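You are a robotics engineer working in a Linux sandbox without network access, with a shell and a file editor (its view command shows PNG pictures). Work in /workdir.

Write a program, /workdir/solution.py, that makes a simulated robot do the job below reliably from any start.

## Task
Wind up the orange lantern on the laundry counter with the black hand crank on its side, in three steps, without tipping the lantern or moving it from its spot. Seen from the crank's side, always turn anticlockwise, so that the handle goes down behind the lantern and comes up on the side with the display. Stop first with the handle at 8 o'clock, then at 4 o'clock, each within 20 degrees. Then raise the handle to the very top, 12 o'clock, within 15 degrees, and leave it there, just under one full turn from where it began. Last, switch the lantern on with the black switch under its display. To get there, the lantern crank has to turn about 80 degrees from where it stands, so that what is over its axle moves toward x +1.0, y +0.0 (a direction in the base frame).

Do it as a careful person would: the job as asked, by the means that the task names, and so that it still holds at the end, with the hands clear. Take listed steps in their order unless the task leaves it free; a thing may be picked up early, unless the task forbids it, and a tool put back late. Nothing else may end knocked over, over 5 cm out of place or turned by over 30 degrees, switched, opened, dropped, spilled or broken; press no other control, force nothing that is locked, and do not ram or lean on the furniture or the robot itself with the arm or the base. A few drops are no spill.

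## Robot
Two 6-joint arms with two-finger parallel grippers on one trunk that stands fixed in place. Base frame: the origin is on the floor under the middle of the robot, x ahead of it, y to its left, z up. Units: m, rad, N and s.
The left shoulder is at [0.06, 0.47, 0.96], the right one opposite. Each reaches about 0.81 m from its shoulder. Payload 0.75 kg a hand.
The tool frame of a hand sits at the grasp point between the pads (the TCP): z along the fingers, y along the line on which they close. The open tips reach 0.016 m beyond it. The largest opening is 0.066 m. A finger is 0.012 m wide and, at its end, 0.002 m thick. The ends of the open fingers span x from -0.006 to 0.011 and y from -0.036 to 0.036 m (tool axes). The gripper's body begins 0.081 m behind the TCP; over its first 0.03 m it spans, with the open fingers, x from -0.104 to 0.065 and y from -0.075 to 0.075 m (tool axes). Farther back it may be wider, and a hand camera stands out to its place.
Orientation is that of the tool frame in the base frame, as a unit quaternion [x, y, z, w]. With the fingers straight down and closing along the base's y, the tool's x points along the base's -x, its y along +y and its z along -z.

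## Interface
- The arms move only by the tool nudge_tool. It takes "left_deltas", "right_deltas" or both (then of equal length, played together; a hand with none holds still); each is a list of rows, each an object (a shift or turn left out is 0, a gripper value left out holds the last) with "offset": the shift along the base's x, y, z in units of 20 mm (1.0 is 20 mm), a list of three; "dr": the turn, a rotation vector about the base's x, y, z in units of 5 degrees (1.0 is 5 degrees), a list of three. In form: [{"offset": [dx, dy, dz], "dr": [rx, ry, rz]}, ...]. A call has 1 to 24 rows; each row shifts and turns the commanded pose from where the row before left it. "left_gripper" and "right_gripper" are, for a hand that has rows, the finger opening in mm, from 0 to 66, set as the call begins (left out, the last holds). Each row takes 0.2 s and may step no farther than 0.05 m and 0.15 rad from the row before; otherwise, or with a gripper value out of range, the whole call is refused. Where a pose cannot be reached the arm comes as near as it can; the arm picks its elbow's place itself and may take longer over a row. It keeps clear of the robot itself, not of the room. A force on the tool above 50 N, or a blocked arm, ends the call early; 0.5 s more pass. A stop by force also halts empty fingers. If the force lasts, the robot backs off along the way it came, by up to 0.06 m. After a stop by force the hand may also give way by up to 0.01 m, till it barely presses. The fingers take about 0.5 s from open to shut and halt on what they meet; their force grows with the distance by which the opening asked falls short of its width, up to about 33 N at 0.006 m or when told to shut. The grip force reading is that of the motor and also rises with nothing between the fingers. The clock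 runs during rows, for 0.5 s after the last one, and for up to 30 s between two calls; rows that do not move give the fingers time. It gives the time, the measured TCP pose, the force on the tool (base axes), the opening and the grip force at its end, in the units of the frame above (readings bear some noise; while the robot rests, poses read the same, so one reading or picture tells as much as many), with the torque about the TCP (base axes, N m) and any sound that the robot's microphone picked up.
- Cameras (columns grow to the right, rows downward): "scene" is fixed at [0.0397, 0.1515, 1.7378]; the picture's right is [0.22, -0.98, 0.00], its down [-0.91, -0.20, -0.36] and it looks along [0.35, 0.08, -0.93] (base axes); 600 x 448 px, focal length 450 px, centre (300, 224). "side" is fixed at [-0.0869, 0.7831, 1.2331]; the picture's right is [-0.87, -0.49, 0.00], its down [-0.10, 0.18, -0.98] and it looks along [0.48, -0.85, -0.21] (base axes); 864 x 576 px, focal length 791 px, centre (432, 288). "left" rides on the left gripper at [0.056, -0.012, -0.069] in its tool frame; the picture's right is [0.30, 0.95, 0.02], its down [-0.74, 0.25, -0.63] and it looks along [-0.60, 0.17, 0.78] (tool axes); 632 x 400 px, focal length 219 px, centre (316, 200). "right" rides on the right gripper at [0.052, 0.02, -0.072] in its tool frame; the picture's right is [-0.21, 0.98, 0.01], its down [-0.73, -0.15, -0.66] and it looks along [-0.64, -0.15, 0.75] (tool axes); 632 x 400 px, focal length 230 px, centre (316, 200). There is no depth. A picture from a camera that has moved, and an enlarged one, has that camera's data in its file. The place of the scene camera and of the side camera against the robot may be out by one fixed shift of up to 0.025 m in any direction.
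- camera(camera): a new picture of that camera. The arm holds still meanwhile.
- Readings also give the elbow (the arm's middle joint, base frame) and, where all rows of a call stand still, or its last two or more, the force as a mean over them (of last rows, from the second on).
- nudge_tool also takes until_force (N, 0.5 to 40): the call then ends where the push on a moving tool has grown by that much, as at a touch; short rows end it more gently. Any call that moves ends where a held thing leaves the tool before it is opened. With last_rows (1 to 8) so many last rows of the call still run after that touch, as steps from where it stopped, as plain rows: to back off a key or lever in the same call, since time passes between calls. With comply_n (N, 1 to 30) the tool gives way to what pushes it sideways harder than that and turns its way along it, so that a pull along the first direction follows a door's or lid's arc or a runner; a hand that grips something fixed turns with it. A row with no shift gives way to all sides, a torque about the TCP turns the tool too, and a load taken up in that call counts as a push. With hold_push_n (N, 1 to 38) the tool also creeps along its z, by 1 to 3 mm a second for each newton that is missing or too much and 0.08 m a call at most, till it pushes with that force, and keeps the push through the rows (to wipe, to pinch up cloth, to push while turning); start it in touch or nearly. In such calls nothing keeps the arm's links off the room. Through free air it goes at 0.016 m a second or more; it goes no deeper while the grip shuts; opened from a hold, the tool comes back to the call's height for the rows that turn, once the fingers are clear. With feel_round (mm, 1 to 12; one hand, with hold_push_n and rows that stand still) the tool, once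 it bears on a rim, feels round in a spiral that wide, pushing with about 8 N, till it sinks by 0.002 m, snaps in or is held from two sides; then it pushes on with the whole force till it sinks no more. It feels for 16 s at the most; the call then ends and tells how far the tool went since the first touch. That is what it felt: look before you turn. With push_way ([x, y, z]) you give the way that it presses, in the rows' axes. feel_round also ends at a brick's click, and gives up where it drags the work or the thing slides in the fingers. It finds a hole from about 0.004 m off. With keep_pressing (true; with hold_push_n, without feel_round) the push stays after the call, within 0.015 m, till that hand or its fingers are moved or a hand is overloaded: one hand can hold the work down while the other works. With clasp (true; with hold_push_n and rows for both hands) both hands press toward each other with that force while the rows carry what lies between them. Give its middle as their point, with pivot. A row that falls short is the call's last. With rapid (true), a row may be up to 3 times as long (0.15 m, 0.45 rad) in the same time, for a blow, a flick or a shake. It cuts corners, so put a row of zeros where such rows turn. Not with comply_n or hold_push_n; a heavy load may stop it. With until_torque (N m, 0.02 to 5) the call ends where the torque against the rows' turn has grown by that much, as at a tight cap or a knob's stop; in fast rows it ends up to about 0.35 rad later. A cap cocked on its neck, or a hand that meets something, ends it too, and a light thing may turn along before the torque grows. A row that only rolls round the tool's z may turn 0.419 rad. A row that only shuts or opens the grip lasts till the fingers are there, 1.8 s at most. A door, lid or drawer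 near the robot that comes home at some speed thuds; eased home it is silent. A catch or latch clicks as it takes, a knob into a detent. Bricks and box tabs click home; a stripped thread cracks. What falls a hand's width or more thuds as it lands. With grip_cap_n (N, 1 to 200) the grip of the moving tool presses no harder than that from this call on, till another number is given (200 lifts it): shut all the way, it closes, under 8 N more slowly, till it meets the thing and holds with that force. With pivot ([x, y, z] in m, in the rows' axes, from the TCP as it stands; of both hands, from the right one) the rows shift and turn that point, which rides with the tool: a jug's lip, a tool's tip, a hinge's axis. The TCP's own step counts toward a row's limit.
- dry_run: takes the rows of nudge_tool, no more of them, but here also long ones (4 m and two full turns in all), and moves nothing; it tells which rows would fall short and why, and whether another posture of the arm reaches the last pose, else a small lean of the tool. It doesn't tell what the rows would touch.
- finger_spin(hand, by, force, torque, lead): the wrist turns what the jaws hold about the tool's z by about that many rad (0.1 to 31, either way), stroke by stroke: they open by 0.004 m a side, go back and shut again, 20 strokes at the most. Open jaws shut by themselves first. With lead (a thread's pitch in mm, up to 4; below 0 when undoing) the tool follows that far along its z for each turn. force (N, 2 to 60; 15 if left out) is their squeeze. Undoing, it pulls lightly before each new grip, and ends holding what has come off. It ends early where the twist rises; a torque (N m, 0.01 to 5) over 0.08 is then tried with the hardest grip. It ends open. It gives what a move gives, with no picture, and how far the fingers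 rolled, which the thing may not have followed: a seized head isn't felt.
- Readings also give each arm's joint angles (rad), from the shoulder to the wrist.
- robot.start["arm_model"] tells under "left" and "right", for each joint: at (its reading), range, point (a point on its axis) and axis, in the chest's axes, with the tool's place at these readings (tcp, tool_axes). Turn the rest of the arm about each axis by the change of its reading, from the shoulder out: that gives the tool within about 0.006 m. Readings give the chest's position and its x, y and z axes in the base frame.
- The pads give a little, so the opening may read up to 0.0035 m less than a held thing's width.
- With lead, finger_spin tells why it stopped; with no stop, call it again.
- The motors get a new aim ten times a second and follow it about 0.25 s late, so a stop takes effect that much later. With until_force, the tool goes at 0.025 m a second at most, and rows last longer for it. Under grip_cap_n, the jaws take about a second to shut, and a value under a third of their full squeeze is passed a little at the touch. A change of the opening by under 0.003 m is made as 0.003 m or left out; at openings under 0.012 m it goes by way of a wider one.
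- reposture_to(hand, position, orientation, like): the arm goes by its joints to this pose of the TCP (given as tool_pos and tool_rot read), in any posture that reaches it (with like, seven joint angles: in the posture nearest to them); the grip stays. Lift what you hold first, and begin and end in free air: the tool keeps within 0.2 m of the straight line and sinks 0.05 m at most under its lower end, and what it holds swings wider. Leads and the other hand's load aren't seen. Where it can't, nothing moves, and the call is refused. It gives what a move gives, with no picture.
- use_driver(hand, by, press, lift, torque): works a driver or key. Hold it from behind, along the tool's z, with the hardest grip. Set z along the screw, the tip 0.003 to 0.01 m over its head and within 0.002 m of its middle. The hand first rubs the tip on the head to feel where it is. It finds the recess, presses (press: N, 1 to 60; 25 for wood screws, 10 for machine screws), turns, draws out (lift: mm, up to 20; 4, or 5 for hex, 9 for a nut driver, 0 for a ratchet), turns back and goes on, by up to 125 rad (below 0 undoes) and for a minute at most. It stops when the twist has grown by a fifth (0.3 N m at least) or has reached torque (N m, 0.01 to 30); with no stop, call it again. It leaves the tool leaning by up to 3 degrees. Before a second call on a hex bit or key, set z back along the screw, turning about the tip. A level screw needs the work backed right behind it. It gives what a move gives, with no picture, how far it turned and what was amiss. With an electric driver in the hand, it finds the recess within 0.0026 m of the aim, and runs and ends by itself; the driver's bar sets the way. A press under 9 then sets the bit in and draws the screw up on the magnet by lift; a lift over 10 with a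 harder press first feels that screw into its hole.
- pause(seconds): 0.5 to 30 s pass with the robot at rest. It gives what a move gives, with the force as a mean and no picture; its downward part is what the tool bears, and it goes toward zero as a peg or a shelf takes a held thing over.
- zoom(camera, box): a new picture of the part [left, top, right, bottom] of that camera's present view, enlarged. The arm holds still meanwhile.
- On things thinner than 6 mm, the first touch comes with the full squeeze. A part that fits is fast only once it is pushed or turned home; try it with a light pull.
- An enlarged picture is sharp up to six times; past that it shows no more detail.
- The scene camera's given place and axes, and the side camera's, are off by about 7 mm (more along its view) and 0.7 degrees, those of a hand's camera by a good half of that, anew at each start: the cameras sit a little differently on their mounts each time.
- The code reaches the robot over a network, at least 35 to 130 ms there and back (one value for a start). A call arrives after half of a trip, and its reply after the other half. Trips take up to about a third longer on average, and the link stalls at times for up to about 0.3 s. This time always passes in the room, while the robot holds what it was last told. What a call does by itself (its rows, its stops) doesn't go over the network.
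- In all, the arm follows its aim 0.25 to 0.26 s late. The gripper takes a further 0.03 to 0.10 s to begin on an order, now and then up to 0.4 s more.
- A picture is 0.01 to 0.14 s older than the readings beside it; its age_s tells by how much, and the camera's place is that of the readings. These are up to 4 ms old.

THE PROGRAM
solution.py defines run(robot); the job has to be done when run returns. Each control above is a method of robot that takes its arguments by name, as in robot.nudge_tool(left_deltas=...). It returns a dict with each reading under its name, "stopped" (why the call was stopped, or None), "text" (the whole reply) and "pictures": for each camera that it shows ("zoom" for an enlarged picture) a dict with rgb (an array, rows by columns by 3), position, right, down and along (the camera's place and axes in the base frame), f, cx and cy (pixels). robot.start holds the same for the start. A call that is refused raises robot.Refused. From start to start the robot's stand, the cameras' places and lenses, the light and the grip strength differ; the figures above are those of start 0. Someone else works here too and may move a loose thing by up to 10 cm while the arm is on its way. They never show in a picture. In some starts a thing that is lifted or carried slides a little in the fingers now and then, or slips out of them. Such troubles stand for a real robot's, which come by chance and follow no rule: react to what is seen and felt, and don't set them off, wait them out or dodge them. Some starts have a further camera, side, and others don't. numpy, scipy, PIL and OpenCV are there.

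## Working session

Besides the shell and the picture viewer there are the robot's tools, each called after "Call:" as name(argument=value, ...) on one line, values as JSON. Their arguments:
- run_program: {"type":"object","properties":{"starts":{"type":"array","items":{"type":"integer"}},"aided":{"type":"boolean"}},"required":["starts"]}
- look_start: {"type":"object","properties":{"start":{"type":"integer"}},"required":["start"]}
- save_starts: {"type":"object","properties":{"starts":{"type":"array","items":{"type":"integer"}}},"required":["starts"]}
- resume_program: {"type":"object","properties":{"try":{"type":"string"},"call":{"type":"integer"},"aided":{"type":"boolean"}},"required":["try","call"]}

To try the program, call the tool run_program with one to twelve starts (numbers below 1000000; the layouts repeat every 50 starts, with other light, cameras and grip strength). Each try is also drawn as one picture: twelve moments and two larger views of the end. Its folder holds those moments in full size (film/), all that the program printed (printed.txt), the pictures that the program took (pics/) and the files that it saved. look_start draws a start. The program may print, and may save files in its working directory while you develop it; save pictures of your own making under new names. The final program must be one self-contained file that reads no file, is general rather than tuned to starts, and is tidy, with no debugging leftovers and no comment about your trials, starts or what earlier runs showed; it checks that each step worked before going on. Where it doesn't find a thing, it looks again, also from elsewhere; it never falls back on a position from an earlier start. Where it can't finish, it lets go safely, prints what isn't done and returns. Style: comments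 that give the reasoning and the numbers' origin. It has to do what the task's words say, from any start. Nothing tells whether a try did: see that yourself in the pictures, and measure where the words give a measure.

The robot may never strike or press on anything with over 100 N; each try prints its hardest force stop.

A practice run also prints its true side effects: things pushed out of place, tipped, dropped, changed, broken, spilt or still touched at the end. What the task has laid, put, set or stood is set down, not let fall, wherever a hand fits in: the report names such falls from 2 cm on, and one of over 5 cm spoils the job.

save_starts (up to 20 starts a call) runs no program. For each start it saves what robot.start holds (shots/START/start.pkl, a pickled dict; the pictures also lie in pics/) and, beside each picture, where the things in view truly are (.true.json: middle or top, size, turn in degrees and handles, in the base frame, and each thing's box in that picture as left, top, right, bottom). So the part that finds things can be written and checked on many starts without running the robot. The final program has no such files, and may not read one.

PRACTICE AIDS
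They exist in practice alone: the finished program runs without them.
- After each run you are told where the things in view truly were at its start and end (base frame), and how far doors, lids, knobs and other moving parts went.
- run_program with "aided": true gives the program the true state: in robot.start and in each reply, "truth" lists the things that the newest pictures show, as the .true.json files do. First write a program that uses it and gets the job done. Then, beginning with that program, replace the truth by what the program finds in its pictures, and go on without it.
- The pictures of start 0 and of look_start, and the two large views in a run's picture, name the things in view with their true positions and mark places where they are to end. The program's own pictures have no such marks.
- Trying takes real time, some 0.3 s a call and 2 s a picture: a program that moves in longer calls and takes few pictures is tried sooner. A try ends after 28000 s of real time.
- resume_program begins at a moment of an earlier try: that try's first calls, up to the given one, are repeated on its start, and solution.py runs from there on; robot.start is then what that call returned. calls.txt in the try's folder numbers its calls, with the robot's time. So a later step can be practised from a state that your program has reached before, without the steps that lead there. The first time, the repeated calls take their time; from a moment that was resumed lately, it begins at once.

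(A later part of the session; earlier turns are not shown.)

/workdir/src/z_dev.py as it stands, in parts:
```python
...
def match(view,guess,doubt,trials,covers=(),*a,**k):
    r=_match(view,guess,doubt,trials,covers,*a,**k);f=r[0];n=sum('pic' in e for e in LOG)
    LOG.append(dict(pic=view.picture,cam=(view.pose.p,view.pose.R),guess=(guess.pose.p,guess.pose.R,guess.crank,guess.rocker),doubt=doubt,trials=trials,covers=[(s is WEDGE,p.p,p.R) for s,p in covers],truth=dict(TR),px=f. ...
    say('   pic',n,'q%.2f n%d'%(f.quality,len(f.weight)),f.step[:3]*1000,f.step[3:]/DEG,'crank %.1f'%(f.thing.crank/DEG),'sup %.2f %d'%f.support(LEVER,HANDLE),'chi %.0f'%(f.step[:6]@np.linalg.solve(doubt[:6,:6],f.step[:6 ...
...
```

```bash
cd /workdir && python - <<'E'
import pickle,numpy as np,glob,collections,re
n=np.linalg.norm
L=[e for e in pickle.load(open('runs/035_start28/log.pkl','rb')) if 'o' in e]
for e in L:
    o=e['o']
    if 210<o['time_s']<223: print(o['time_s'],e['hand'],'%.1f %.1f'%(n(o['left_contact_force']),n(o['right_contact_force'])),[l[:60] for l in o['text'].split('\n') if not re.match(r'(left|right)(_| joints)|chest|time_s',l)])
for f in sorted(glob.glob('runs/0[345]*/log.pkl')):
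    L=[e['o'] for e in pickle.load(open(f,'rb')) if isinstance(e,dict) and 'o' in e and 'hand' in e]
    if not L: continue
    a=np.array([[n(o['left_contact_force']),n(o['right_contact_force'])] for o in L])
    if a.max()>42: print(f[5:-8],np.sort(a[:,0])[-3:].round(),np.sort(a[:,1])[-3:].round())
E
```

```text
212.0 left 14.0 44.9 []
214.3 left 12.8 45.9 []
215.4 left 14.5 44.0 []
217.2 left 14.2 44.7 []
218.5 left 24.5 49.6 ['heard: click']
220.7 left 16.1 4.0 []
221.9 left 15.8 5.4 []
030_start2 [22. 22. 22.] [43. 43. 44.]
030_start25 [28. 30. 33.] [44. 45. 45.]
030_start3 [33. 34. 35.] [43. 44. 44.]
033_start18 [23. 25. 26.] [42. 43. 43.]
033_start19 [33. 33. 33.] [43. 43. 44.]
035_start28 [35. 36. 36.] [49. 49. 50.]
035_start9 [33. 34. 35.] [43. 44. 45.]
037_start7 [28. 28. 28.] [42. 42. 43.]
038_start63 [40. 44. 44.] [34. 34. 36.]
039_start63 [40. 44. 45.] [42. 43. 44.]
043_start1072 [22. 30. 37.] [38. 42. 42.]
043_start1213 [38. 38. 38.] [44. 44. 44.]
043_start754 [30. 31. 32.] [33. 33. 43.]
046_start102 [15. 17. 17.] [42. 42. 42.]
053_start1213 [44. 46. 48.] [42. 42. 42.]
056_start63 [40. 41. 45.] [44. 45. 45.]
056_start9 [28. 30. 30.] [43. 44. 44.]
057_start63 [40. 40. 43.] [46. 46. 47.]
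057_start9 [31. 33. 35.] [43. 43. 44.]
058_start3 [37. 38. 45.] [41. 43. 46.]
058_start63 [38. 39. 46.] [44. 44. 44.]
058_start7 [28. 28. 31.] [43. 44. 44.]
058_start9 [32. 32. 32.] [46. 46. 47.]
```

```bash
cd /workdir && wc -l src/*.py && cat src/d_arm.py
```

```text
   72 src/a_geom.py
  106 src/b_shapes.py
  222 src/c_vision.py
  179 src/d_arm.py
  119 src/e_belief.py
  274 src/f_plan.py
  392 src/g_job.py
   48 src/z_dev.py
 1412 total


# ---------------------------------------------------------------- arms

class Chain:
    """An arm as waist, shoulder and elbow with a ball wrist; its sizes come from the arm model."""

    AXES = UP, EY, EY, UP, EY, UP
    STIFFNESS = np.array([190, 210, 380, 80, 120, 12])  # N m/rad: motor torque read over lag behind the aim

    def __init__(self, start, hand, tool):
        model = start["arm_model"][hand]
        joints = [0, 1, 3, 4, 5, 6]  # the model's third joint is fixed
        shoulder, elbow, wrist = np.array(model["point"])[[1, 3, 5]]
        self.lengths = np.linalg.norm(np.diff([shoulder, elbow, wrist, model["tcp"]], axis=0), axis=1)
        self.shoulder = start["chest position"] + shoulder @ np.array(start["chest axes"])
        self.limits = np.array(model["range"])[joints]
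        # Here shoulder and elbow count from the straight arm, which is not where they read zero.
        self.limits[1:3] += (self.angles(tool) - np.array(model["at"])[joints])[1:3, None]

    def spare_reach(self, tool):
        return self.lengths[:2].sum() - np.linalg.norm(tool.backed(self.lengths[2]).p - self.shoulder)

    def angles(self, tool):
        upper, fore, hand = self.lengths
        wrist = tool.backed(hand).p - self.shoulder
        waist = np.arctan2(wrist[1], wrist[0])
        elbow = np.arccos(np.clip((wrist @ wrist - upper ** 2 - fore ** 2) / (2 * upper * fore), -1, 1))
        lean = np.arctan2(np.hypot(*wrist[:2]), wrist[2])
        shoulder = lean - np.arctan2(fore * np.sin(elbow), upper + fore * np.cos(elbow))
        R = (rot(waist * UP) @ rot((shoulder + elbow) * EY)).T @ tool.R
        return np.array([waist, shoulder, elbow, np.arctan2(R[1, 2], R[0, 2]),
                         np.arccos(np.clip(R[2, 2], -1, 1)), np.arctan2(R[2, 1], -R[2, 0])])

    def frames(self, angles):
        """Each joint's frame, and last the tool's."""
        frames, (upper, fore, hand) = [Pose(self.shoulder)], self.lengths
        for angle, axis, length in zip(angles, self.AXES, (0, 0, upper, fore, 0, 0)):
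            frames.append(frames[-1] @ Pose(length * UP, rot(angle * axis)))
        return frames[1:] + [frames[-1] @ Pose(hand * UP)]

    def tool(self, angles):
        return self.frames(angles)[-1]

    def leverage(self, angles):
        """The matrix from the force and the torque that the tool gives to the torques in the joints."""
        *joints, tool = self.frames(angles)
        axes = np.array([joint.R @ axis for joint, axis in zip(joints, self.AXES)])
        return np.hstack([np.cross(axes, [tool.p - joint.p for joint in joints]), axes])


class Arm:
    """One arm, moved in true poses. error is what the pictures tell about its readings: six joint
    offsets, then the tool's shift and turn twice over (a lasting part and the play of the moment)."""

    # A joint's friction leaves it off its aim (LAG, rad) and shows in the force reading (DRAG, N m), as
    # measured in free air. Row 0 holds after turning back, row 1 after turning on. Each free move refines them.
    LAG = np.array([[3, 36, 18, 5, 5, 6], [-2, 3, 2, -1, -5, 1]]) / 1000
    LAG_SCATTER = np.array([6, 20, 12, 5, 5, 5]) / 1000
    DRAG = np.array([[-0.6, -3.0, -1.9, -0.25, -0.3, 0], [0.4, 2.2, 1.8, 0.25, 0.3, 0]])

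    def __init__(self, robot, hand):
        self.robot, self.hand, self.reply = robot, hand, robot.start
        self.reading = self.read()
        self.chain = Chain(robot.start, hand, self.reading)
        # Rows count from the commanded pose, under which the resting arm has sagged by about 7 mm.
        self.aim = self.chain.tool(self.chain.angles(self.reading) - [0, 0.013, 0.007, 0, -0.003, 0])
        self.error, self.sounds = np.zeros(18), ""
        self.lag, self.drag = self.LAG.copy(), self.DRAG.copy()
        self.way, self.sliding = np.zeros(6, int), np.zeros(6, bool)

    def read(self):
        turn = Rotation.from_quat(self.reply[self.hand + "_tool_rot"])
        return Pose(self.reply[self.hand + "_tool_pos"], turn.as_matrix())

    @property
    def opening(self):
        return self.reply[self.hand + "_opening"]

    @property
    def felt(self):
        return np.array(self.reply[self.hand + "_contact_force"])

    @staticmethod
    def mount(error):
        return Pose(error[6:9] + error[12:15], rot(error[9:12] + error[15:]))

    def pose(self, change=0):
        error = self.error + change
        return self.chain.tool(self.chain.angles(self.reading) + error[:6]) @ self.mount(error)

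    def angles_to_read(self, pose):
        return self.chain.angles(pose @ self.mount(self.error).inv()) - self.error[:6]

    def resting_aim(self):
        """The aim under which the arm stays where it is and pushes on nothing."""
        return self.chain.tool(self.chain.angles(self.reading) - self.lag.mean(0))

    def send(self, aims, **options):
        """Commands one row for each aim. False where the robot ended the move by itself."""
        for first in range(0, len(aims), 24):
            rows = []
            for aim in aims[first:first + 24]:
                rows.append({"offset": ((aim.p - self.aim.p) / 0.02).tolist(),
                             "dr": (rotvec(aim.R @ self.aim.R.T) / (5 * DEG)).tolist()})
                self.aim = aim
            self.reply = self.robot.nudge_tool(**{self.hand + "_deltas": rows}, **options)
            self.reading = self.read()
            self.sounds += str(self.reply.get("heard", ""))
            fell_short = any(words in self.reply["text"] for words in ("now the measured", "out of reach"))
            if self.reply["stopped"] or fell_short:
                self.aim = self.resting_aim()
                return False
        return True

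    def grip(self, opening, rows=3):
        self.send([self.aim] * rows, **{self.hand + "_gripper": 1000 * opening})

    def follow(self, path, speed=0.1, loads=None, rapid=False):
        """Moves through true poses at up to speed (m/s), each joint aimed ahead by its friction. In
        contact, the path begins where the tool is, and loads gives a force and a torque for each pose."""
        row_turn = min(0.44 if rapid else 0.14, 2 * speed)  # just under what the robot allows in a row
        aims, before = [self.aim], self.angles_to_read(path[0] if loads else self.pose())
        began = self.chain.angles(self.reading)
        for index in range(bool(loads), len(path)):
            angles = self.angles_to_read(path[index])
            turning = abs(angles - before) > (0.0005 if loads else 0.004)
            self.way, before = np.where(turning, angles > before, self.way), np.where(turning, angles, before)
            lead = -self.lag[self.way, range(6)]
            if loads:
                leverage = self.chain.leverage(angles)
                lead += leverage @ loads[index] / Chain.STIFFNESS
                # The robot gives up an aim that lies 0.1 m from the tool.
                lead /= max(1, np.linalg.norm(lead @ leverage[:, :3]) / 0.09)
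            last, aim = aims[-1], self.chain.tool(angles + lead)
            shift, turn = last.gap(aim)
            count = int(max(shift / (0.2 * speed), turn / row_turn)) + 1
            aims += [last.toward(aim, (k + 1) / count) for k in range(count)]
        if not self.send(aims[1:] + ([] if loads else aims[-1:]), rapid=rapid):
            return False
        self.sliding = (self.chain.angles(self.reading) - began) * (2 * self.way - 1) > 0.008
        return bool(loads) or self.arrived()

    def arrived(self):
        """Whether a free move has ended where it should. What is left over refines the friction's figures
        and the aim, which the robot doesn't report and which is only added up from the rows."""
        angles, now = self.chain.angles(self.reading), (self.way, range(6))
        implied = self.chain.tool(angles - self.lag[now])
        shift, turn = implied.gap(self.aim)
        if shift > 0.02 or turn > 3 * DEG:  # twice what friction explains
            self.aim = implied
            return False
        excess = np.clip(angles - self.chain.angles(self.aim) - self.LAG[now], -self.LAG_SCATTER, self.LAG_SCATTER)
        self.lag[now] += 0.4 * (self.LAG[now] + excess - self.lag[now])
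        self.aim = self.aim.toward(self.chain.tool(angles - self.lag[now]), 0.4)
        if self.sliding[1:3].all():
            spread = np.linalg.inv(self.chain.leverage(angles))[:3, :3]
            self.drag[self.way[:3], range(3)] += 0.3 * np.clip(np.linalg.solve(spread, self.force()[0]), -1, 1)
        return True

    def force(self):
        """The force that the tool gives, and its covariance. A joint's friction is known
        to about a quarter while the joint slides, and not at all while it sticks."""
        spread = np.linalg.inv(self.chain.leverage(self.chain.angles(self.reading)))[:3]
        friction = self.drag[self.way, range(6)]
        doubt = variances(np.where(self.sliding, 0.25, 1) * friction)
        return -spread @ friction - self.felt, spread @ doubt @ spread.T

    def settle(self, pose):
        """Short corrections in free air until the tool is at the pose."""
        for _ in range(5):
            shift, turn = self.pose().gap(pose)
            if shift < 0.002 and turn < 2 * DEG:
                return
            self.follow([pose], speed=0.06)

    def relax(self):
        """Takes the push off, so that the hand stays where it is when it lets go."""
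        self.send([self.aim.toward(self.resting_aim(), share) for share in (0.25, 0.5, 0.75, 1)])
```

```bash
cd /workdir && cat src/g_job.py
```

```text
# ---------------------------------------------------------------- the job

# The crank takes about 0.7 N m: half comes from the pads' twist (N m), half from a force at its radius (N).
CRANK_TWIST, CRANK_FORCE = 0.35, 7.0
# With the joints' friction on top, this stays under the 50 N at which the robot stops.
HOLDING_FORCE = 27.0


class Job:
    """The steps of the job. Each checks its result and raises Trouble if it has failed."""

    def __init__(self, robot):
        self.robot = robot
        # With the display toward the robot, the crank is on the left hand's side.
        self.worker, self.holder = self.arms = Arm(robot, "left"), Arm(robot, "right")
        self.belief = Belief(robot, {arm.hand: arm for arm in self.arms})
        self.plan, self.dip, self.depth = None, None, None
        self.stopped_at, self.switched = {}, False
        # Where the lantern belongs, how far the hands have moved it from there, and the turn in that which is meant.
        self.spot, self.drift, self.meant = None, Pose(), 0.0
        self.weight, self.effort = HOLDING_FORCE, CRANK_FORCE

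    @property
    def lantern(self):
        return self.belief.lantern

    @property
    def askew(self):
        return rotvec(self.drift.R)[2]

    @property
    def astray(self):
        """Whether one more slip might take the lantern the 0.05 m or 30 degrees that count as out of place."""
        return np.linalg.norm(self.drift.p[:2]) > 0.035 or abs(self.askew) > 26 * DEG

    def move(self, arm, path, speed):
        if not path:
            raise Trouble(f"there is no clear way for the {arm.hand} hand")
        if not arm.follow(path, speed):
            raise Trouble(f"the {arm.hand} arm was held up on its way")

    def draw_out(self, arm):
        """Takes a hand that is close to anything straight into free air."""
        pose = arm.pose()
        if self.plan.clearance(arm, pose, arm.opening) < 0.012:
            shift = self.plan.way_out(arm, pose)
            self.move(arm, [pose @ Pose(share * shift) for share in (0.2, 0.5, 1)], 0.06)

    def stand_back(self, arm):
        """Takes a hand to where it is clear of the lantern and sees all of it."""
        self.draw_out(arm)
        if self.plan.over_rack(arm):
            self.move(arm, self.plan.over_rack(arm), 0.1)
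        routes = (self.plan.route(arm, pose) for pose in self.plan.viewpoints(arm)[:3])
        self.move(arm, next(filter(None, routes), None), 0.15)

    def approach(self, arm, target, shift=None, stride=np.inf):
        """Brings a hand to target(), a pose at the lantern. It stops to look after each stride and a shift short of
        the target, and plans anew if the lantern is farther off than the arm's own error of 25 mm explains."""
        shift = self.plan.way_out(arm, target()) if shift is None else shift
        self.draw_out(arm)
        for _ in range(10):
            path = self.plan.route(arm, target() @ Pose(shift))
            if not path:
                self.stand_back(arm)
                path = self.plan.route(arm, target() @ Pose(shift)) or []
            leg = path[:1 + sum(arm.pose().gap(pose)[0] < stride for pose in path[1:])]
            self.move(arm, leg, 0.15)
            self.look(arm)
            if leg == path and arm.pose().gap(target() @ Pose(shift))[0] < 0.035:
                return self.move(arm, [target() @ Pose(share * shift) for share in (0.85, 0.6, 0.3, 0)], 0.06)
        raise Trouble("the lantern keeps moving")

    def look(self, arm, crank=False, least=0.4):
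        """Finds the lantern with a hand's camera; the second picture allows for a move of 0.1 m."""
        if self.belief.look(arm, crank, least):
            return
        say("# LOOK AGAIN")
        self.belief.loosen(0.04, 15 * DEG)
        if not self.belief.look(arm, crank):
            raise Trouble(f"the {arm.hand} camera doesn't find the lantern where it was")

    def survey(self):
        """Finds the lantern with whichever fixed camera sees it."""
        for _ in range(3):
            for camera in ("scene", "side"):
                fit = camera in self.robot.start["pictures"] and self.belief.survey(camera)
                if fit:
                    return fit
            # A hand may hide the lantern. Leaning back at the shoulder takes it up and away from the counter.
            for arm in self.arms:
                angles = arm.chain.angles(arm.pose())
                if angles[1] > -0.5:
                    path = [arm.chain.tool(angles + [0, -lean, lean / 2, 0, 0, 0]) for lean in (0.1, 0.2, 0.3)]
                    self.move(arm, path, 0.1)
        raise Trouble("the lantern was not found")

    def find(self):
        """Finds the lantern and the counter from afar, then with each hand's camera from nearby."""
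        fit = self.survey()
        self.plan = Planner(self.belief, counter_corner(View(self.robot.start["pictures"]["scene"]), fit.thing.pose.p))
        for arm in self.arms:
            self.stand_back(arm)
        fit = self.survey()
        self.look(self.worker, crank=True)
        self.look(self.holder)
        # The fixed camera misplaces the counter just as it has misplaced the lantern.
        self.plan.corner = self.plan.corner.shifted(self.lantern.pose.p - fit.thing.pose.p)

    def bear_down(self, path, shares, aside=0.0):
        """Presses the holding hand down at each pose of a path with a share of the weight, and aside with a force."""
        if not self.holder.follow(path, 0.03, [np.r_[aside - share * self.weight * UP, 0, 0, 0] for share in shares]):
            self.weight *= 0.85
            raise Trouble("the robot stopped the hand that holds the lantern")

    def seat(self):
        return self.plan.on_cap(self.holder, self.dip, self.depth)

    def check_hold(self):
        """15 mm aside a finger comes off the cap, and with nothing under it the hand sinks by 60 mm."""
        say("# seat", (self.holder.pose().p - self.seat().p) * 1000, tr())
        if self.holder.pose().gap(self.seat())[0] > 0.015:
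            raise Trouble("the holding hand is off the cap")

    def hold(self):
        """Presses the lantern onto the counter by its cap. It is too wide for the fingers
        anywhere, and the 10 N that the crank takes would tip it or push it away."""
        arm = self.holder
        self.dip, self.depth = self.plan.holding_dip(arm), self.plan.cap_depth(arm)
        # The hand comes in level: from higher up, its camera would look past the cap.
        # Until it is held the lantern may be moved by someone, hence the short strides.
        self.approach(arm, lambda: self.seat().shifted(0.02 * UP), rot(-self.dip * EY) @ (-0.05 * UP), stride=0.05)
        self.set_down()
        self.spot = self.lantern.pose @ self.drift.inv()

    def set_down(self):
        """Lowers the holding hand from just above the cap and lets it bear on it."""
        self.look(self.holder)
        above, self.weight = self.seat().shifted(0.01 * UP), min(self.weight, HOLDING_FORCE)
        self.move(self.holder, [above], 0.03)
        self.bear_down([above] + [self.seat()] * 4, (0, 0.15, 0.4, 0.7, 1))
        say("# held", self.dip / DEG, self.depth, self.holder.felt, "gap", self.holder.reading.gap(self.holder.aim)[0])
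        self.check_hold()

    def hold_harder(self):
        """Presses by up to a third harder, in steps that keep the reading well under the robot's limit."""
        seat = self.holder.pose()
        while self.weight < 35 and np.linalg.norm(self.holder.felt) < 38:
            self.weight += 3
            self.bear_down([seat] * 2, (1, 1))

    def brace(self):
        """Sets the holding hand against the coming stroke. It leans against 0.4 of the stroke's level
        force, which is the share of the cap's height at which the axle lies."""
        arm, self.depth = self.holder, self.plan.cap_depth(self.holder)
        if arm.pose().gap(self.seat())[0] > 0.005:
            arm.relax()
            self.move(arm, [arm.pose().shifted(0.015 * UP), self.seat().shifted(0.02 * UP)], 0.04)
            self.set_down()
        self.hold_harder()
        self.bear_down([arm.pose()] * 2, (1, 1), -0.4 * self.effort * self.plan.thrust() * self.lantern.pose.R[:, 0])

    def globe(self):
        """Where on the counter the holding hand's camera sees the middle of the globe, right before it."""
        fit = self.belief.sight(self.holder, least=0.3)
        return (fit.thing if fit else self.lantern).pose(0.165 * UP)[:2]

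    def turn_lantern(self, by):
        """Turns the lantern on its spot with the holding hand, by 8 degrees at the most, and looks how far it went."""
        now, seat, by = self.lantern.pose, self.holder.pose(), np.clip(by, -8 * DEG, 8 * DEG)
        places = [now @ Pose(R=rot(share * by * UP)) for share in (0, 0.5, 1)]
        path = [place @ now.inv() @ seat for place in places]
        if self.plan.leeway(self.holder, path[-1]) < 0:
            return
        self.bear_down(path, (1, 1, 1))
        self.lantern.pose = places[-1]
        self.belief.loosen(0.003, 4 * DEG)
        self.look(self.worker)
        self.drift = self.spot.inv() @ self.lantern.pose
        say("# turned", self.askew / DEG, tr())

    def bring_in_reach(self):
        """Where the crank faces so far away that part of its circle is out of reach, turns it toward
        the working arm. That is undone at the end, and stays under the 30 degrees that count as out of place."""
        for _ in range(3):
            if abs(self.askew) > 15 * DEG or self.plan.in_reach(self.worker):
                return
            x, y, _ = self.lantern.pose.inv()(self.worker.chain.shoulder)
            self.turn_lantern(np.arctan2(-x, y))
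            self.meant = self.askew

    def straighten(self, meant=0.0, within=4 * DEG):
        """Turns the lantern back to face as it is meant to; the pictures tell that to about 2 degrees."""
        for _ in range(4):
            if abs(self.askew - meant) > within:
                self.stand_back(self.worker)
                self.turn_lantern(meant - self.askew)

    def roll(self, span, globe):
        """Turns the crank by the gripped handle, step by step while the globe stays in its place, and tells how
        far it went. The arm is soft, so it is given a force: along the circle as much as keeps the handle
        going (0.4 N more for each degree that it trails), and across the circle what cancels any force felt there."""
        arm, lantern = self.worker, self.lantern
        axle, axis, start = lantern.pose(AXLE_HEIGHT * UP), lantern.pose.R[:, 1], arm.pose()
        grip = start(PADS) - axle
        spoke = unit(grip - grip @ axis * axis)
        ways = np.column_stack([np.cross(axis, spoke), spoke, axis])
        force, turned, rolled, brisk = self.effort * EX, 0.0, 0.0, False
        for _ in range(int(span / (5 * DEG)) + 4):
            # The dynamo charges only when turned briskly, but a jerk at a sticking crank drags the lantern along.
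            # So a step is up to 8 degrees in three rows until the handle keeps up, and then up to 20 in a single row.
            step = (span - turned) / (1 + abs(span - turned) // ((20 if brisk else 8) * DEG))
            path, loads = [], []
            for more in np.linspace(0, step, 4):
                R, swing = rot((rolled + 1.05 * more) * axis) @ start.R, rot((turned + more) * axis)
                path.append(Pose(axle + swing @ grip - R @ PADS, R))
                loads.append(np.r_[swing @ ways @ force, CRANK_TWIST * axis])
            if step < 2 * DEG or not self.plan.smooth(arm, path):
                break
            # Pads that slip let the hand roll on beyond the plan, so its room is checked as it goes.
            if turned and self.plan.ease(arm, path[1:], arm.opening, CRANK) < -0.003:
                break
            if brisk:
                path[1:3], loads[1:3] = path[:1], loads[:1]
            if not arm.follow(path, 0.22 if brisk else 0.05, loads, rapid=brisk):
                break
            now, aimed = arm.pose(), turned + step
            turned = np.arctan2(*(now(PADS) - axle) @ ways[:, :2])
            rolled = rotvec(now.R @ start.R.T) @ axis
            felt, doubt = arm.force()
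            aside = np.linalg.solve(np.eye(3) + doubt / 4 ** 2, felt - force[0] * swing @ ways[:, 0]) @ swing @ ways
            say("      aimed %.1f turned %.1f rolled %.1f est %.1f" % (aimed / DEG, turned / DEG, rolled / DEG, (lantern.crank + turned) / DEG), "P", force, "felt", aside + [force[0], 0, 0], "r %.1f a %.1f" % (1000 * np.linalg.norm(np.cross(now(PADS) - axle, axis)), 1000 * (now(PADS) - axle) @ axis))
            shift = np.linalg.norm(self.globe() - globe)
            say("# g %.1f" % (1000 * shift))
            if shift > 0.003:  # three times the pictures' scatter
                self.plan.braced = True
                break
            if np.linalg.norm(now(PADS) - axle - rot(turned * axis) @ grip) > 0.005:
                break  # off the circle: the grip slides
            force = np.clip(force + np.r_[0.4 * (aimed - turned) / DEG, -0.5 * aside[1:]], [3, -6, -6], [18, 6, 6])
            brisk = bool(aimed - turned < 3 * DEG)
        self.effort = force[0]
        return turned

    def stroke(self, goal):
        """Grips the handle, turns it toward a crank angle, lets go and looks where it is."""
        arm = self.worker
        if self.plan.braced:
            self.brace()
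        stroke = self.plan.stroke(arm, goal)
        path = self.plan.swivel(arm, stroke.pose(self.lantern))
        say("STROKE %.0f/%.0f:%.0f e%.0f" % (stroke.slant / DEG, stroke.roll / DEG, stroke.span / DEG, stroke.ease * 1000), bool(path))
        if path:
            self.move(arm, path, 0.06)
        else:
            self.approach(arm, lambda: stroke.pose(self.lantern))
        self.look(arm, least=0.25)  # this near, the hand's shadow can hide half of the edges
        arm.settle(stroke.pose(self.lantern))
        self.belief.loosen(0.003, 2 * DEG, 15 * DEG)
        globe = self.globe()
        arm.grip(0, 4)
        if not 0.012 < arm.opening < 0.023:  # the handle is 18 mm thick, and the pads give
            raise Trouble("the fingers missed the handle")
        began, span = self.lantern.crank, min(stroke.span, goal - self.lantern.crank)
        self.lantern.crank += self.roll(span, globe)
        arm.relax()
        arm.grip(AROUND_HANDLE)
        self.look(arm, crank=True, least=0.25)
        self.drift = self.spot.inv() @ self.lantern.pose
        # Under the plain hold the lantern begins to slip at about 8 N.
        self.plan.braced |= self.effort > 8 or abs(self.askew - self.meant) > 4 * DEG
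        say("# slid", self.drift.p[:2] * 1000, "%.1f" % (self.askew / DEG))
        self.check_hold()
        # Where the crank has stuck, the next stroke begins with the force at which this one ended.
        if self.lantern.crank - began > span / 2:
            self.effort = (self.effort + CRANK_FORCE) / 2

    def wind(self, hour):
        """Brings the handle to a stop, to within 5 degrees by the pictures, and lets it rest there."""
        self.worker.grip(AROUND_HANDLE)
        goal, strokes = min(STOPS[hour], 357 * DEG), 0  # the crank's travel ends at the top
        while self.lantern.crank < goal - 5 * DEG:
            if strokes == 12:  # even at the edge of the arm's reach a stroke gains 10 degrees
                raise Trouble("the crank doesn't turn")
            self.straighten(self.meant, 9 * DEG)
            if self.astray:
                raise Trouble("the lantern slides away under the hand")
            self.stroke(goal)
            strokes += 1
        say("# stop", self.lantern.crank / DEG, tr())
        self.robot.pause(seconds=2)
        self.stopped_at[hour] = self.lantern.crank
        print(f"The handle rests {(self.lantern.crank - STOPS[hour]) / DEG:+.0f} degrees from {hour} o'clock.")

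    def clicked(self):
        return any("click" in arm.sounds for arm in self.arms)

    def press(self, arm, touch):
        """Presses the switch, which the fingers meet at the pose touch, 3 N harder at a time until it clicks
        or they have gone past its travel of 5 mm. The rocker's edge rises by 30 degrees as it goes in; the push
        rises by only half of that, or the fingers would slide off. The holding hand pushes back with about a third
        of the force: the cap is nearly four times as high as the switch, so more would tip the lantern."""
        back, seat = self.lantern.pose.R[:, 0], self.holder.pose()
        way = unit(back + np.tan(15 * DEG) * UP)
        before = touch.shifted(-0.007 * way)
        arm.settle(before)
        arm.sounds = self.holder.sounds = ""
        for push in range(0, 28, 3):
            self.bear_down([seat] * 2, (1, 1), -(3 + push / 3) * back)
            depth = min(push / 3 - 1, 4) / 1000  # a stretched arm is stiff, so it also goes in by 1 mm at a time
            moved = arm.follow([before, touch.shifted(depth * way)], 0.02, [np.r_[push * way, 0, 0, 0]] * 2)
            if self.clicked() or not moved or (arm.pose().p - touch.p) @ way > 0.008:
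                break
        say("# pressed", push, self.lantern.pose.inv()(arm.pose()([0, 0, 0.0155])) * 1000, tr())
        self.bear_down([seat] * 2, (1, 1))
        arm.follow([touch.shifted(-gap * back) for gap in (0.004, 0.012)], 0.04)
        self.switched = self.clicked()
        self.belief.loosen(0.003, 2 * DEG)

    def switch_on(self):
        """Tips the rocker over with the shut fingers; with no click, it tries a little lower and higher."""
        arm = self.worker
        angles = self.plan.press(arm)
        say("# press", arm.hand, np.array(angles) / DEG)
        self.approach(arm, lambda: press_pose(self.lantern, *angles, 0.03))
        # The fingers' end reaches 2.5 mm above its middle line; it holds best if it doesn't overlap the rocker.
        for rise in (-0.0025, -0.005, 0.001):
            self.look(arm)
            arm.grip(0)
            self.move(arm, [press_pose(self.lantern, *angles, 0.012)], 0.05)
            self.look(arm)
            self.press(arm, press_pose(self.lantern, *angles, 0).shifted(rise * UP))
            self.move(arm, [press_pose(self.lantern, *angles, 0.03)], 0.05)
            arm.grip(AROUND_HANDLE)
            if self.switched:
                print("The switch has clicked over.")
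                return
        raise Trouble("the switch didn't click")

    def let_go(self):
        """Takes both hands clear, the holding one last."""
        for arm in self.arms:
            for _ in range(3):
                try:
                    arm.relax()
                    if arm.opening < AROUND_HANDLE - 0.005:
                        arm.grip(AROUND_HANDLE)
                    if self.plan:
                        self.stand_back(arm)
                    break
                except (Trouble, self.robot.Refused) as trouble:
                    print("While letting go:", trouble)

    def undone(self):
        """What is left to do, by the steps' checks and a last look with the hands clear."""
        if 12 in self.stopped_at:
            self.belief.loosen(0.003, 2 * DEG, 15 * DEG)
            if any(self.belief.look(arm, crank=True) for arm in self.arms):
                self.stopped_at[12] = self.lantern.crank
        left = [f"bringing the handle to rest at {hour} o'clock" for hour, goal in STOPS.items()
                if abs(self.stopped_at.get(hour, np.inf) - goal) > 15 * DEG]
        if not self.switched:
            left.append("switching the lantern on")
        if self.astray or abs(self.askew) > 10 * DEG:
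            left.append("leaving the lantern on its spot, facing as it did")
        return left


def run(robot):
    job = Job(robot)
    # After a failed step, a fresh look and a fresh hold go on from where the crank stands.
    for _ in range(4):
        try:
            job.find()
            job.hold()
            job.bring_in_reach()
            for hour in STOPS:
                if hour not in job.stopped_at:
                    job.wind(hour)
            job.switch_on()
            job.straighten()
        except (Trouble, robot.Refused) as trouble:
            say("# TROUBLE", trouble)
            print("Letting go:", trouble)
        finally:
            job.let_go()
        if job.switched or job.astray:
            break
    for step in job.undone():
        print("Not done:", step)
```

```bash
cd /workdir && cat src/a_geom.py src/f_plan.py
```

```text
"""Winds up the lantern by its crank in three steps, then switches it on.

A model of the lantern is fitted to the edges in the pictures, first from afar and then from the
hands, which also corrects the arms' readings. The right hand holds the lantern down by its cap.
The left hand turns the handle grip by grip, looks after each where it is, and presses the switch.
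"""
from functools import lru_cache
from itertools import product

import cv2
import numpy as np
from scipy.linalg import block_diag
from scipy.optimize import least_squares
from scipy.spatial import ConvexHull
from scipy.spatial.distance import cdist
from scipy.spatial.transform import Rotation

EX, EY, UP = np.eye(3)
DEG = np.pi / 180

# The task's three stops, by their hour, as angles anticlockwise from 12 o'clock.
STOPS = {8: 120 * DEG, 4: 240 * DEG, 12: 360 * DEG}


def rot(vector):
    return cv2.Rodrigues(np.asarray(vector, float))[0]


def rotvec(matrix):
    return Rotation.from_matrix(matrix).as_rotvec()


def unit(v):
    return v / np.linalg.norm(v)


def variances(*deviations):
    return np.diag(np.square(np.hstack(deviations)))


class Trouble(Exception):
    """A step could not be done."""


class Pose:
    """A rigid placement; pose(points) maps points from its own axes into its parent's."""

    def __init__(self, p=(0, 0, 0), R=np.eye(3)):
        self.p, self.R = np.array(p, float), np.array(R, float)

    def __call__(self, points):
        return np.asarray(points) @ self.R.T + self.p

    def __matmul__(self, other):
        return Pose(self(other.p), self.R @ other.R)

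    def inv(self):
        return Pose(-self.R.T @ self.p, self.R.T)

    def shifted(self, by):
        return Pose(self.p + by, self.R)

    def backed(self, distance):
        """A tool pose drawn back along its fingers."""
        return self.shifted(-distance * self.R[:, 2])

    def toward(self, other, share):
        turn = rot(share * rotvec(other.R @ self.R.T))
        return Pose(self.p + share * (other.p - self.p), turn @ self.R)

    def gap(self, other):
        return np.linalg.norm(other.p - self.p), np.linalg.norm(rotvec(other.R @ self.R.T))


# ---------------------------------------------------------------- planning

WIDE, AROUND_HANDLE = 0.066, 0.040  # finger openings
FINGERTIP = np.array([0.003, 0, 0.0155])
PADS = np.array([0.002, 0, -0.003])  # where the handle's axis is to cross the fingers


@lru_cache
def hand_balls(opening):
    """Balls (x, y, z, radius) that fill a hand, in its tool's axes, as measured on the gripper."""
    balls = [[0.056, y, -0.077, 0.016] for y in (-0.014, 0.014)]  # camera
    balls += [[0, 0, z, 0.036] for z in (-0.11, -0.14, -0.17, -0.2)]  # motor and wrist
    for side in (-1, 1):
        for t in (0, 0.12, 0.25, 0.4, 0.6, 0.8, 1):  # finger
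            balls += [[x, side * (opening / 2 + y), 0.0155 - 0.069 * t, 0]
                      for x in (-0.0025 - 0.024 * t, 0.0083 + 0.022 * t) for y in (0.006 * t, 0.001 + 0.028 * t)]
        balls += [[x, side * y, z, 0.011]  # rail
                  for x in (-0.012, 0.012) for y in (0.025, 0.045, 0.066) for z in (-0.076, -0.09)]
        balls += [[x, side * 0.008, z, 0.019] for x, z in ((-0.098, -0.102), (-0.08, -0.114))]  # bracket
    return np.array(balls)


def pointing(azimuth, dip):
    """The tool's axes with its fingers toward an azimuth, dipped below level, its camera underneath."""
    return rot(azimuth * UP) @ rot((np.pi / 2 + dip) * EY)


class Stroke:
    """One grip on the handle, and the angle (span) through which it turns the crank. The fingers slant
    from the handle's axis; they come from above at roll 0, and from the display's side at 90 degrees.
    With a skew the pads lie across the handle by that angle, so that their squeeze wrings the lantern."""

    GRIPS = list(product(np.arange(26, 79, 4) * DEG, np.arange(-50, 121, 4) * DEG))

    def __init__(self, slant, roll, skew=0.0, span=0.0):
        self.slant, self.roll, self.skew, self.span = slant, roll, skew, span

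    def pose(self, lantern, turn=0.0):
        # The handle doesn't spin on its lever, so the hand rolls with it, and a little ahead: the pads'
        # friction then gives about half of the crank's torque, where it would otherwise add as much.
        R = rot((1.05 * turn + min(turn, 4 * DEG) - self.roll) * EY) @ pointing(self.skew - np.pi / 2, self.slant)
        # 11 mm in from the handle's end, which keeps the fingertips 6 mm off the lever.
        handle = AXLE_HEIGHT * UP + rot((lantern.crank + turn) * EY) @ [0, 0.076, CRANK_RADIUS]
        return lantern.pose @ Pose(handle - R @ PADS, R)


def press_pose(lantern, swing, dip, bank, gap):
    """The end of the shut fingers a gap before the top edge of the switched-off rocker, where it takes
    the least force. The hand is swung about the vertical, dipped and banked from pointing square at it."""
    R = pointing(swing, dip) @ rot(bank * UP)
    edge = ROCKER_PIVOT + rot(-ROCKER_THROW * EY) @ [-0.0045, 0, 0.0133]
    return lantern.pose @ Pose(edge - gap * EX - R @ [0, 0, 0.0155], R)


class Planner:
    """Chooses poses and ways that the arms reach and that keep them clear of everything."""

    def __init__(self, belief, corner):
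        self.belief, self.corner, self.braced = belief, corner, False

    def leeway(self, arm, pose):
        """How far inside the arm's range a pose is, in m (0.1 m for a radian); below 0 outside it."""
        angles, chain = arm.angles_to_read(pose), arm.chain
        # The joints keep 5 degrees for corrections, and the wrist stays 11 degrees from straight, where it whips round.
        low, high = chain.limits.T
        joints = min(np.minimum(angles - low, high - angles).min() - 0.08, angles[4] - 0.2)
        return min(0.1 * joints, chain.spare_reach(pose @ arm.mount(arm.error).inv()) - 0.004)

    def clearance(self, arm, pose, opening, touching=()):
        """The room to spare round a hand and its arm, in m, but for the parts that it is to touch."""
        lantern, balls = self.belief.lantern, hand_balls(opening)
        centres, radii = pose(balls[:, :3]), balls[:, 3]
        # Past the counter's edges a hand may dip a little lower than its top.
        x, y, _ = self.corner.inv()(centres).T
        free = centres[:, 2] - lantern.pose.p[2] + np.clip(np.maximum(-x, y) - 0.01, 0, 0.02)
        for solid, place in lantern.parts():
            if solid not in touching:
                free = np.minimum(free, solid.distance(place.inv()(centres)))
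        for other in self.belief.arms.values():
            if other is not arm:
                theirs = hand_balls(other.opening)
                free = np.minimum(free, (cdist(centres, other.pose()(theirs[:, :3])) - theirs[:, 3]).min(1) - 0.014)
                # The robot itself keeps a hand away from where the other wrist is aimed, lower while that one presses.
                free = np.minimum(free, cdist(centres, other.aim(np.outer([-0.14, -0.18, -0.22], UP))).min(1) - 0.06)
        # An error of a few degrees moves a part the more, the farther it is from the fingertips.
        return (free - radii - 0.002 - 0.06 * np.linalg.norm(balls[:, :3], axis=1)).min()

    def elbow_room(self, arm, pose):
        """How far an arm is from the space past the counter's left end, where a drying rack stands. Its top
        bar, 0.41 m above the counter, begins 0.07 m before the corner and 0.265 m to its left; below,
        it slopes away. The arm is filled with balls 0.06 m wide, two abreast at the elbow's housing."""
        frames = arm.chain.frames(arm.chain.angles(pose))
        upper = frames[1](block((-0.06, 0), (-0.03, 0.03), (0.3,)))
        fore = frames[2](np.vstack([block((0,), (-0.015, 0.015), (0.05, 0.25)), block((0,), (0,), (0.1, 0.15, 0.2))]))
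        hand = pose(block((-0.08, 0.05), (-0.05, 0.05), (-0.09,)))
        x, y, z = self.corner.inv()(np.vstack([upper, fore, hand, pose.p])).T
        gaps = np.array([-0.07 - x, 0.93 * (0.265 - y) + 0.38 * (0.41 - z)])
        return (np.linalg.norm(np.maximum(gaps, 0), axis=0) + np.minimum(gaps.max(0), 0)).min() - 0.045

    def over_rack(self, arm):
        """Poses that take a hand from the far side of the rack's top bar up, back and round to the counter;
        none for a hand on this side. In the raised posture, the whole hand is 0.07 m above the bar."""
        if self.corner.inv()(arm.pose().p)[1] < 0.265:
            return []
        now = arm.chain.angles(arm.pose())
        raised = np.r_[now[0], -0.4, 1.1, 0, 1.3, now[5]]
        swung = np.r_[self.bearing(arm), raised[1:5], 0]
        return [arm.chain.tool(angles) for angles in np.r_[np.linspace(now, raised, 10), np.linspace(raised, swung, 16)]]

    def ease(self, arm, poses, opening, touching=()):
        """The least room of any kind over some poses; more than 12 mm is no better. The rack's place is
        known only half as well as the others, so its room counts half."""
        least = min([0.012] + [self.leeway(arm, pose) for pose in poses])
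        for pose in poses:
            if least > -0.004:
                least = min(least, self.clearance(arm, pose, opening, touching), self.elbow_room(arm, pose) / 2)
        return least

    def smooth(self, arm, poses):
        """A jump of the angles is a joint's end, or the wrist whipping through its straight posture."""
        return abs(np.diff([arm.angles_to_read(pose) for pose in poses], axis=0)).max() < 0.45

    def route(self, arm, goal):
        """Poses from where the hand is to a goal in free air, or None: straight if that keeps 0.02 m
        of room, else by the joints in a bow. Near an end that has less room, it only has to gain room."""
        def room(pose):
            return np.r_[self.clearance(arm, pose, arm.opening), self.elbow_room(arm, pose), 3 * self.leeway(arm, pose)]

        def lack(poses, wanted=(0.02, 0.02, 0), gain=0.15):
            wants = [np.min([wanted] + [has + gain * np.linalg.norm(pose.p - p) for p, has in ends], axis=0)
                     for pose in poses]
            return np.maximum(np.subtract(wants, [room(pose) for pose in poses]), 0).ravel()

        def bowed(shape):
            bow = (1 - t) * chain.angles(start) + t * chain.angles(goal) + np.sin(np.pi * t) * shape[:6]
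            bow[:, :3] += np.sin(2 * np.pi * t) * shape[6:]
            return [chain.tool(angles) for angles in bow]

        def clear(poses):
            between = [one.toward(other, k / 8) for one, other in zip(poses, poses[1:]) for k in range(8)]
            return lack(between, (0.004, 0, 0), 0).max() < 0.004

        chain, start = arm.chain, arm.pose()
        ends = [(pose.p, room(pose) - 0.002) for pose in (start, goal)]
        turn = abs(chain.angles(goal) - chain.angles(start)).max()
        if turn > 4.7:  # no room to unwind the wrist on the way
            return None
        # The steps are short at the ends, where it is tight.
        t = np.sin(np.linspace(0, np.pi / 2, 5 + int(8 * turn)))[:, None] ** 2
        straight = [start.toward(goal, share) for share in t[:, 0]]
        if self.smooth(arm, straight) and lack(straight).max() < 0.002 and clear(straight):
            return straight[1:]
        # The search begins with no bow, then with the shoulder or the elbow raised.
        best = np.inf, None
        for joints in ((0, 0, 0), (0, -0.5, 0), (-0.2, 0, -0.5)):
            shape = np.r_[joints, np.zeros(6)] + 0.01
            found = least_squares(lambda shape: np.r_[lack(bowed(shape)), 0.004 * shape], shape, max_nfev=15, x_scale=0.2)
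            worst = found.fun[:-len(shape)].max()
            if worst < best[0] and clear(bowed(found.x)):
                best = worst, bowed(found.x)[1:]
            if best[0] < 0.004:
                break
        return best[1]

    def swivel(self, arm, goal):
        """Poses that roll the open fingers round the handle to a new grip, or None. On the way the fingers may
        slant more or less, whichever gives the most room."""
        start, grip = arm.pose(), Pose(PADS)
        if np.linalg.norm(start(PADS) - goal(PADS)) > 0.025:
            return None
        shares = np.linspace(0, 1, 3 + int(start.gap(goal)[1] / 0.1))
        ways = [[(start @ grip).toward(goal @ grip, t) @ Pose(R=rot(bow * np.sin(np.pi * t) * EY)) @ grip.inv()
                 for t in shares] for bow in np.array([0, -8, 8, -16, 16, -24, 24]) * DEG]
        eases = [self.ease(arm, way[1:-1], AROUND_HANDLE, (LEVER,)) if self.smooth(arm, way) else -1 for way in ways]
        return ways[np.argmax(np.round(eases, 3))][1:] if max(eases) > -0.004 else None

    def way_out(self, arm, pose):
        """A shift of up to 0.05 m, in the tool's axes, that takes a hand from a pose at the lantern into free air."""
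        def merit(shift):
            poses = [pose @ Pose(share * shift) for share in (0.2, 0.5, 1)]
            room = sum(min(0.025, self.clearance(arm, each, arm.opening)) for each in poses) + 0.1 * np.linalg.norm(shift)
            return room + 10 * min(0, self.leeway(arm, poses[-1]), self.elbow_room(arm, poses[-1]) / 2 - 0.005)
        ways = product((0, -20, 20, -40, 40, -60, 60), (0.05, 0.035, 0.02, 0.01))
        return max((rot(angle * DEG * EY) @ (-length * UP) for angle, length in ways), key=merit)

    def bearing(self, arm):
        x, y, _ = self.belief.lantern.pose.p - arm.chain.shoulder
        return np.arctan2(y, x)

    def viewpoints(self, arm):
        """Poses that show the whole lantern between and past the open fingers, the best first."""
        lantern, lens = self.belief.lantern, self.belief.brackets[arm.hand].p
        found = []
        for swing, dip in product((0, -20, 20, -40, 40), (58, 68, 48)):
            R = pointing(self.bearing(arm) + swing * DEG, dip * DEG)
            pose = Pose(lantern.pose(0.14 * UP) - R @ (lens + 0.26 * unit(FINGERTIP - lens)), R)
            sees_crank = -R[:, 2] @ lantern.pose.R[:, 1] if arm.hand == "left" else 0
            if self.leeway(arm, pose) > 0 and min(self.clearance(arm, pose, WIDE), self.elbow_room(arm, pose) / 3) > 0.01:
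                found.append((sees_crank - abs(swing) / 200 - abs(dip - 58) / 50, pose))
        return [pose for _, pose in sorted(found, key=lambda entry: -entry[0])]

    def thrust(self):
        """The share of the coming stroke's force that goes toward the lantern's back, taken 20 degrees into
        the stroke. Bracing against it costs reach and time, so it counts only where the hold needs that."""
        return self.braced * np.cos(self.belief.lantern.crank + 20 * DEG)

    def cap_depth(self, arm):
        """How far past the cap's middle the fingertips stand: where a sliding lantern has to push them uphill."""
        onward = self.thrust() * self.belief.lantern.pose.R[:, 0] @ rot(self.bearing(arm) * UP)[:, 0]
        return 0.008 if onward > -0.25 else -0.012

    def on_cap(self, arm, dip, depth):
        """The open fingers laid astride the cap, their tips a depth past its middle, where it is 8 mm lower."""
        R, ahead = pointing(self.bearing(arm), dip), rot(self.bearing(arm) * UP)[:, 0]
        tips = self.belief.lantern.pose((LANTERN_HEIGHT - 0.008) * UP) + depth * ahead
        return Pose(tips - R @ [0.010, 0, FINGERTIP[2]], R)

    def holding_dip(self, arm):
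        """At about 18 degrees the pads' edges bear on the cap; steeper fingers stand on their slippery tips.
        The elbow has to stay bent: in a stretched arm the joints' friction alone reads as 35 N."""
        def merit(dip):
            pose = self.on_cap(arm, dip, 0.008)
            reach = min(0.05, arm.chain.spare_reach(pose)) + 10 * min(0, self.leeway(arm, pose))
            return reach - 0.01 * abs(dip - 18 * DEG)
        return max(np.arange(14, 35) * DEG, key=merit)

    def in_reach(self, arm):
        """Whether there is room for a short stroke all along the rest of the handle's circle."""
        def room(lantern, grip):
            return self.ease(arm, [Stroke(*grip).pose(lantern, turn * DEG) for turn in (0, 6, 12)], AROUND_HANDLE, CRANK)
        now = self.belief.lantern
        return all(any(room(Lantern(now.pose, crank), grip) > 0.001 for grip in Stroke.GRIPS)
                   for crank in np.arange(now.crank, 345 * DEG, 20 * DEG))

    def stroke(self, arm, goal):
        """The next stroke toward a crank angle. Where the arm can't roll through the whole step,
        the step is shared out evenly over as few grips as will do."""
        lantern, left = self.belief.lantern, goal - self.belief.lantern.crank
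        # The wrist should stay near where it is, and near a grip from above, which the circle's bottom needs.
        near = [arm.angles_to_read(pose) for pose in (arm.pose(), Stroke(45 * DEG, 20 * DEG).pose(lantern))]
        best = -np.inf, None
        bracing = 8 * DEG * self.thrust()  # about 0.4 N m, half of what the handle's force does to turn the lantern
        for (slant, roll), wring in product(Stroke.GRIPS, {bracing, 0.0}):
            upright = np.cos(roll - 20 * DEG)  # the share of a skew that acts about the vertical
            stroke = Stroke(slant, roll, wring * upright)
            angles, ease = arm.angles_to_read(stroke.pose(lantern)), np.inf
            cost = 0.006 * abs(slant - 45 * DEG) + 0.0015 * abs(angles - near).max(1).sum()
            cost += 0.06 * abs(bracing - stroke.skew * upright)
            for turn in np.linspace(0, left, int(left / (4 * DEG)) + 2):
                pose = stroke.pose(lantern, turn)
                before, angles = angles, arm.angles_to_read(pose)
                ease = min(ease, self.ease(arm, [pose], AROUND_HANDLE, CRANK))
                if ease < -0.003 or abs(angles - before).max() > 0.45:
                    break
                # Twice the span is worth 10 mm of room, but never the last of it.
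                span = left / np.ceil(left / (turn + 1e-6))
                merit = 0.01 * np.log(span) + 0.7 * ease + 4 * min(ease, 0) - cost
                if turn > 0 and merit > best[0]:
                    best = merit, Stroke(slant, roll, stroke.skew, span)
                    best[1].ease = ease
        if not best[1]:
            raise Trouble("no grip on the handle is within reach")
        return best[1]

    def press(self, arm):
        """The swing, dip and bank of the hand for the switch: as square on to it as there is room for."""
        def merit(angles):
            poses = [press_pose(self.belief.lantern, *angles, gap) for gap in (0.02, 0.05)]
            near = press_pose(self.belief.lantern, *angles, -0.012)
            ease = min(self.ease(arm, poses, 0), self.ease(arm, [near], 0, (ROCKER, BODY)))
            return ease + 4 * min(ease, 0) - np.square(angles) @ [0.012, 0.012, 0.008]
        return max(block(range(-60, 61, 10), range(15, 46, 5), range(-45, 46, 15)) * DEG, key=merit)
```

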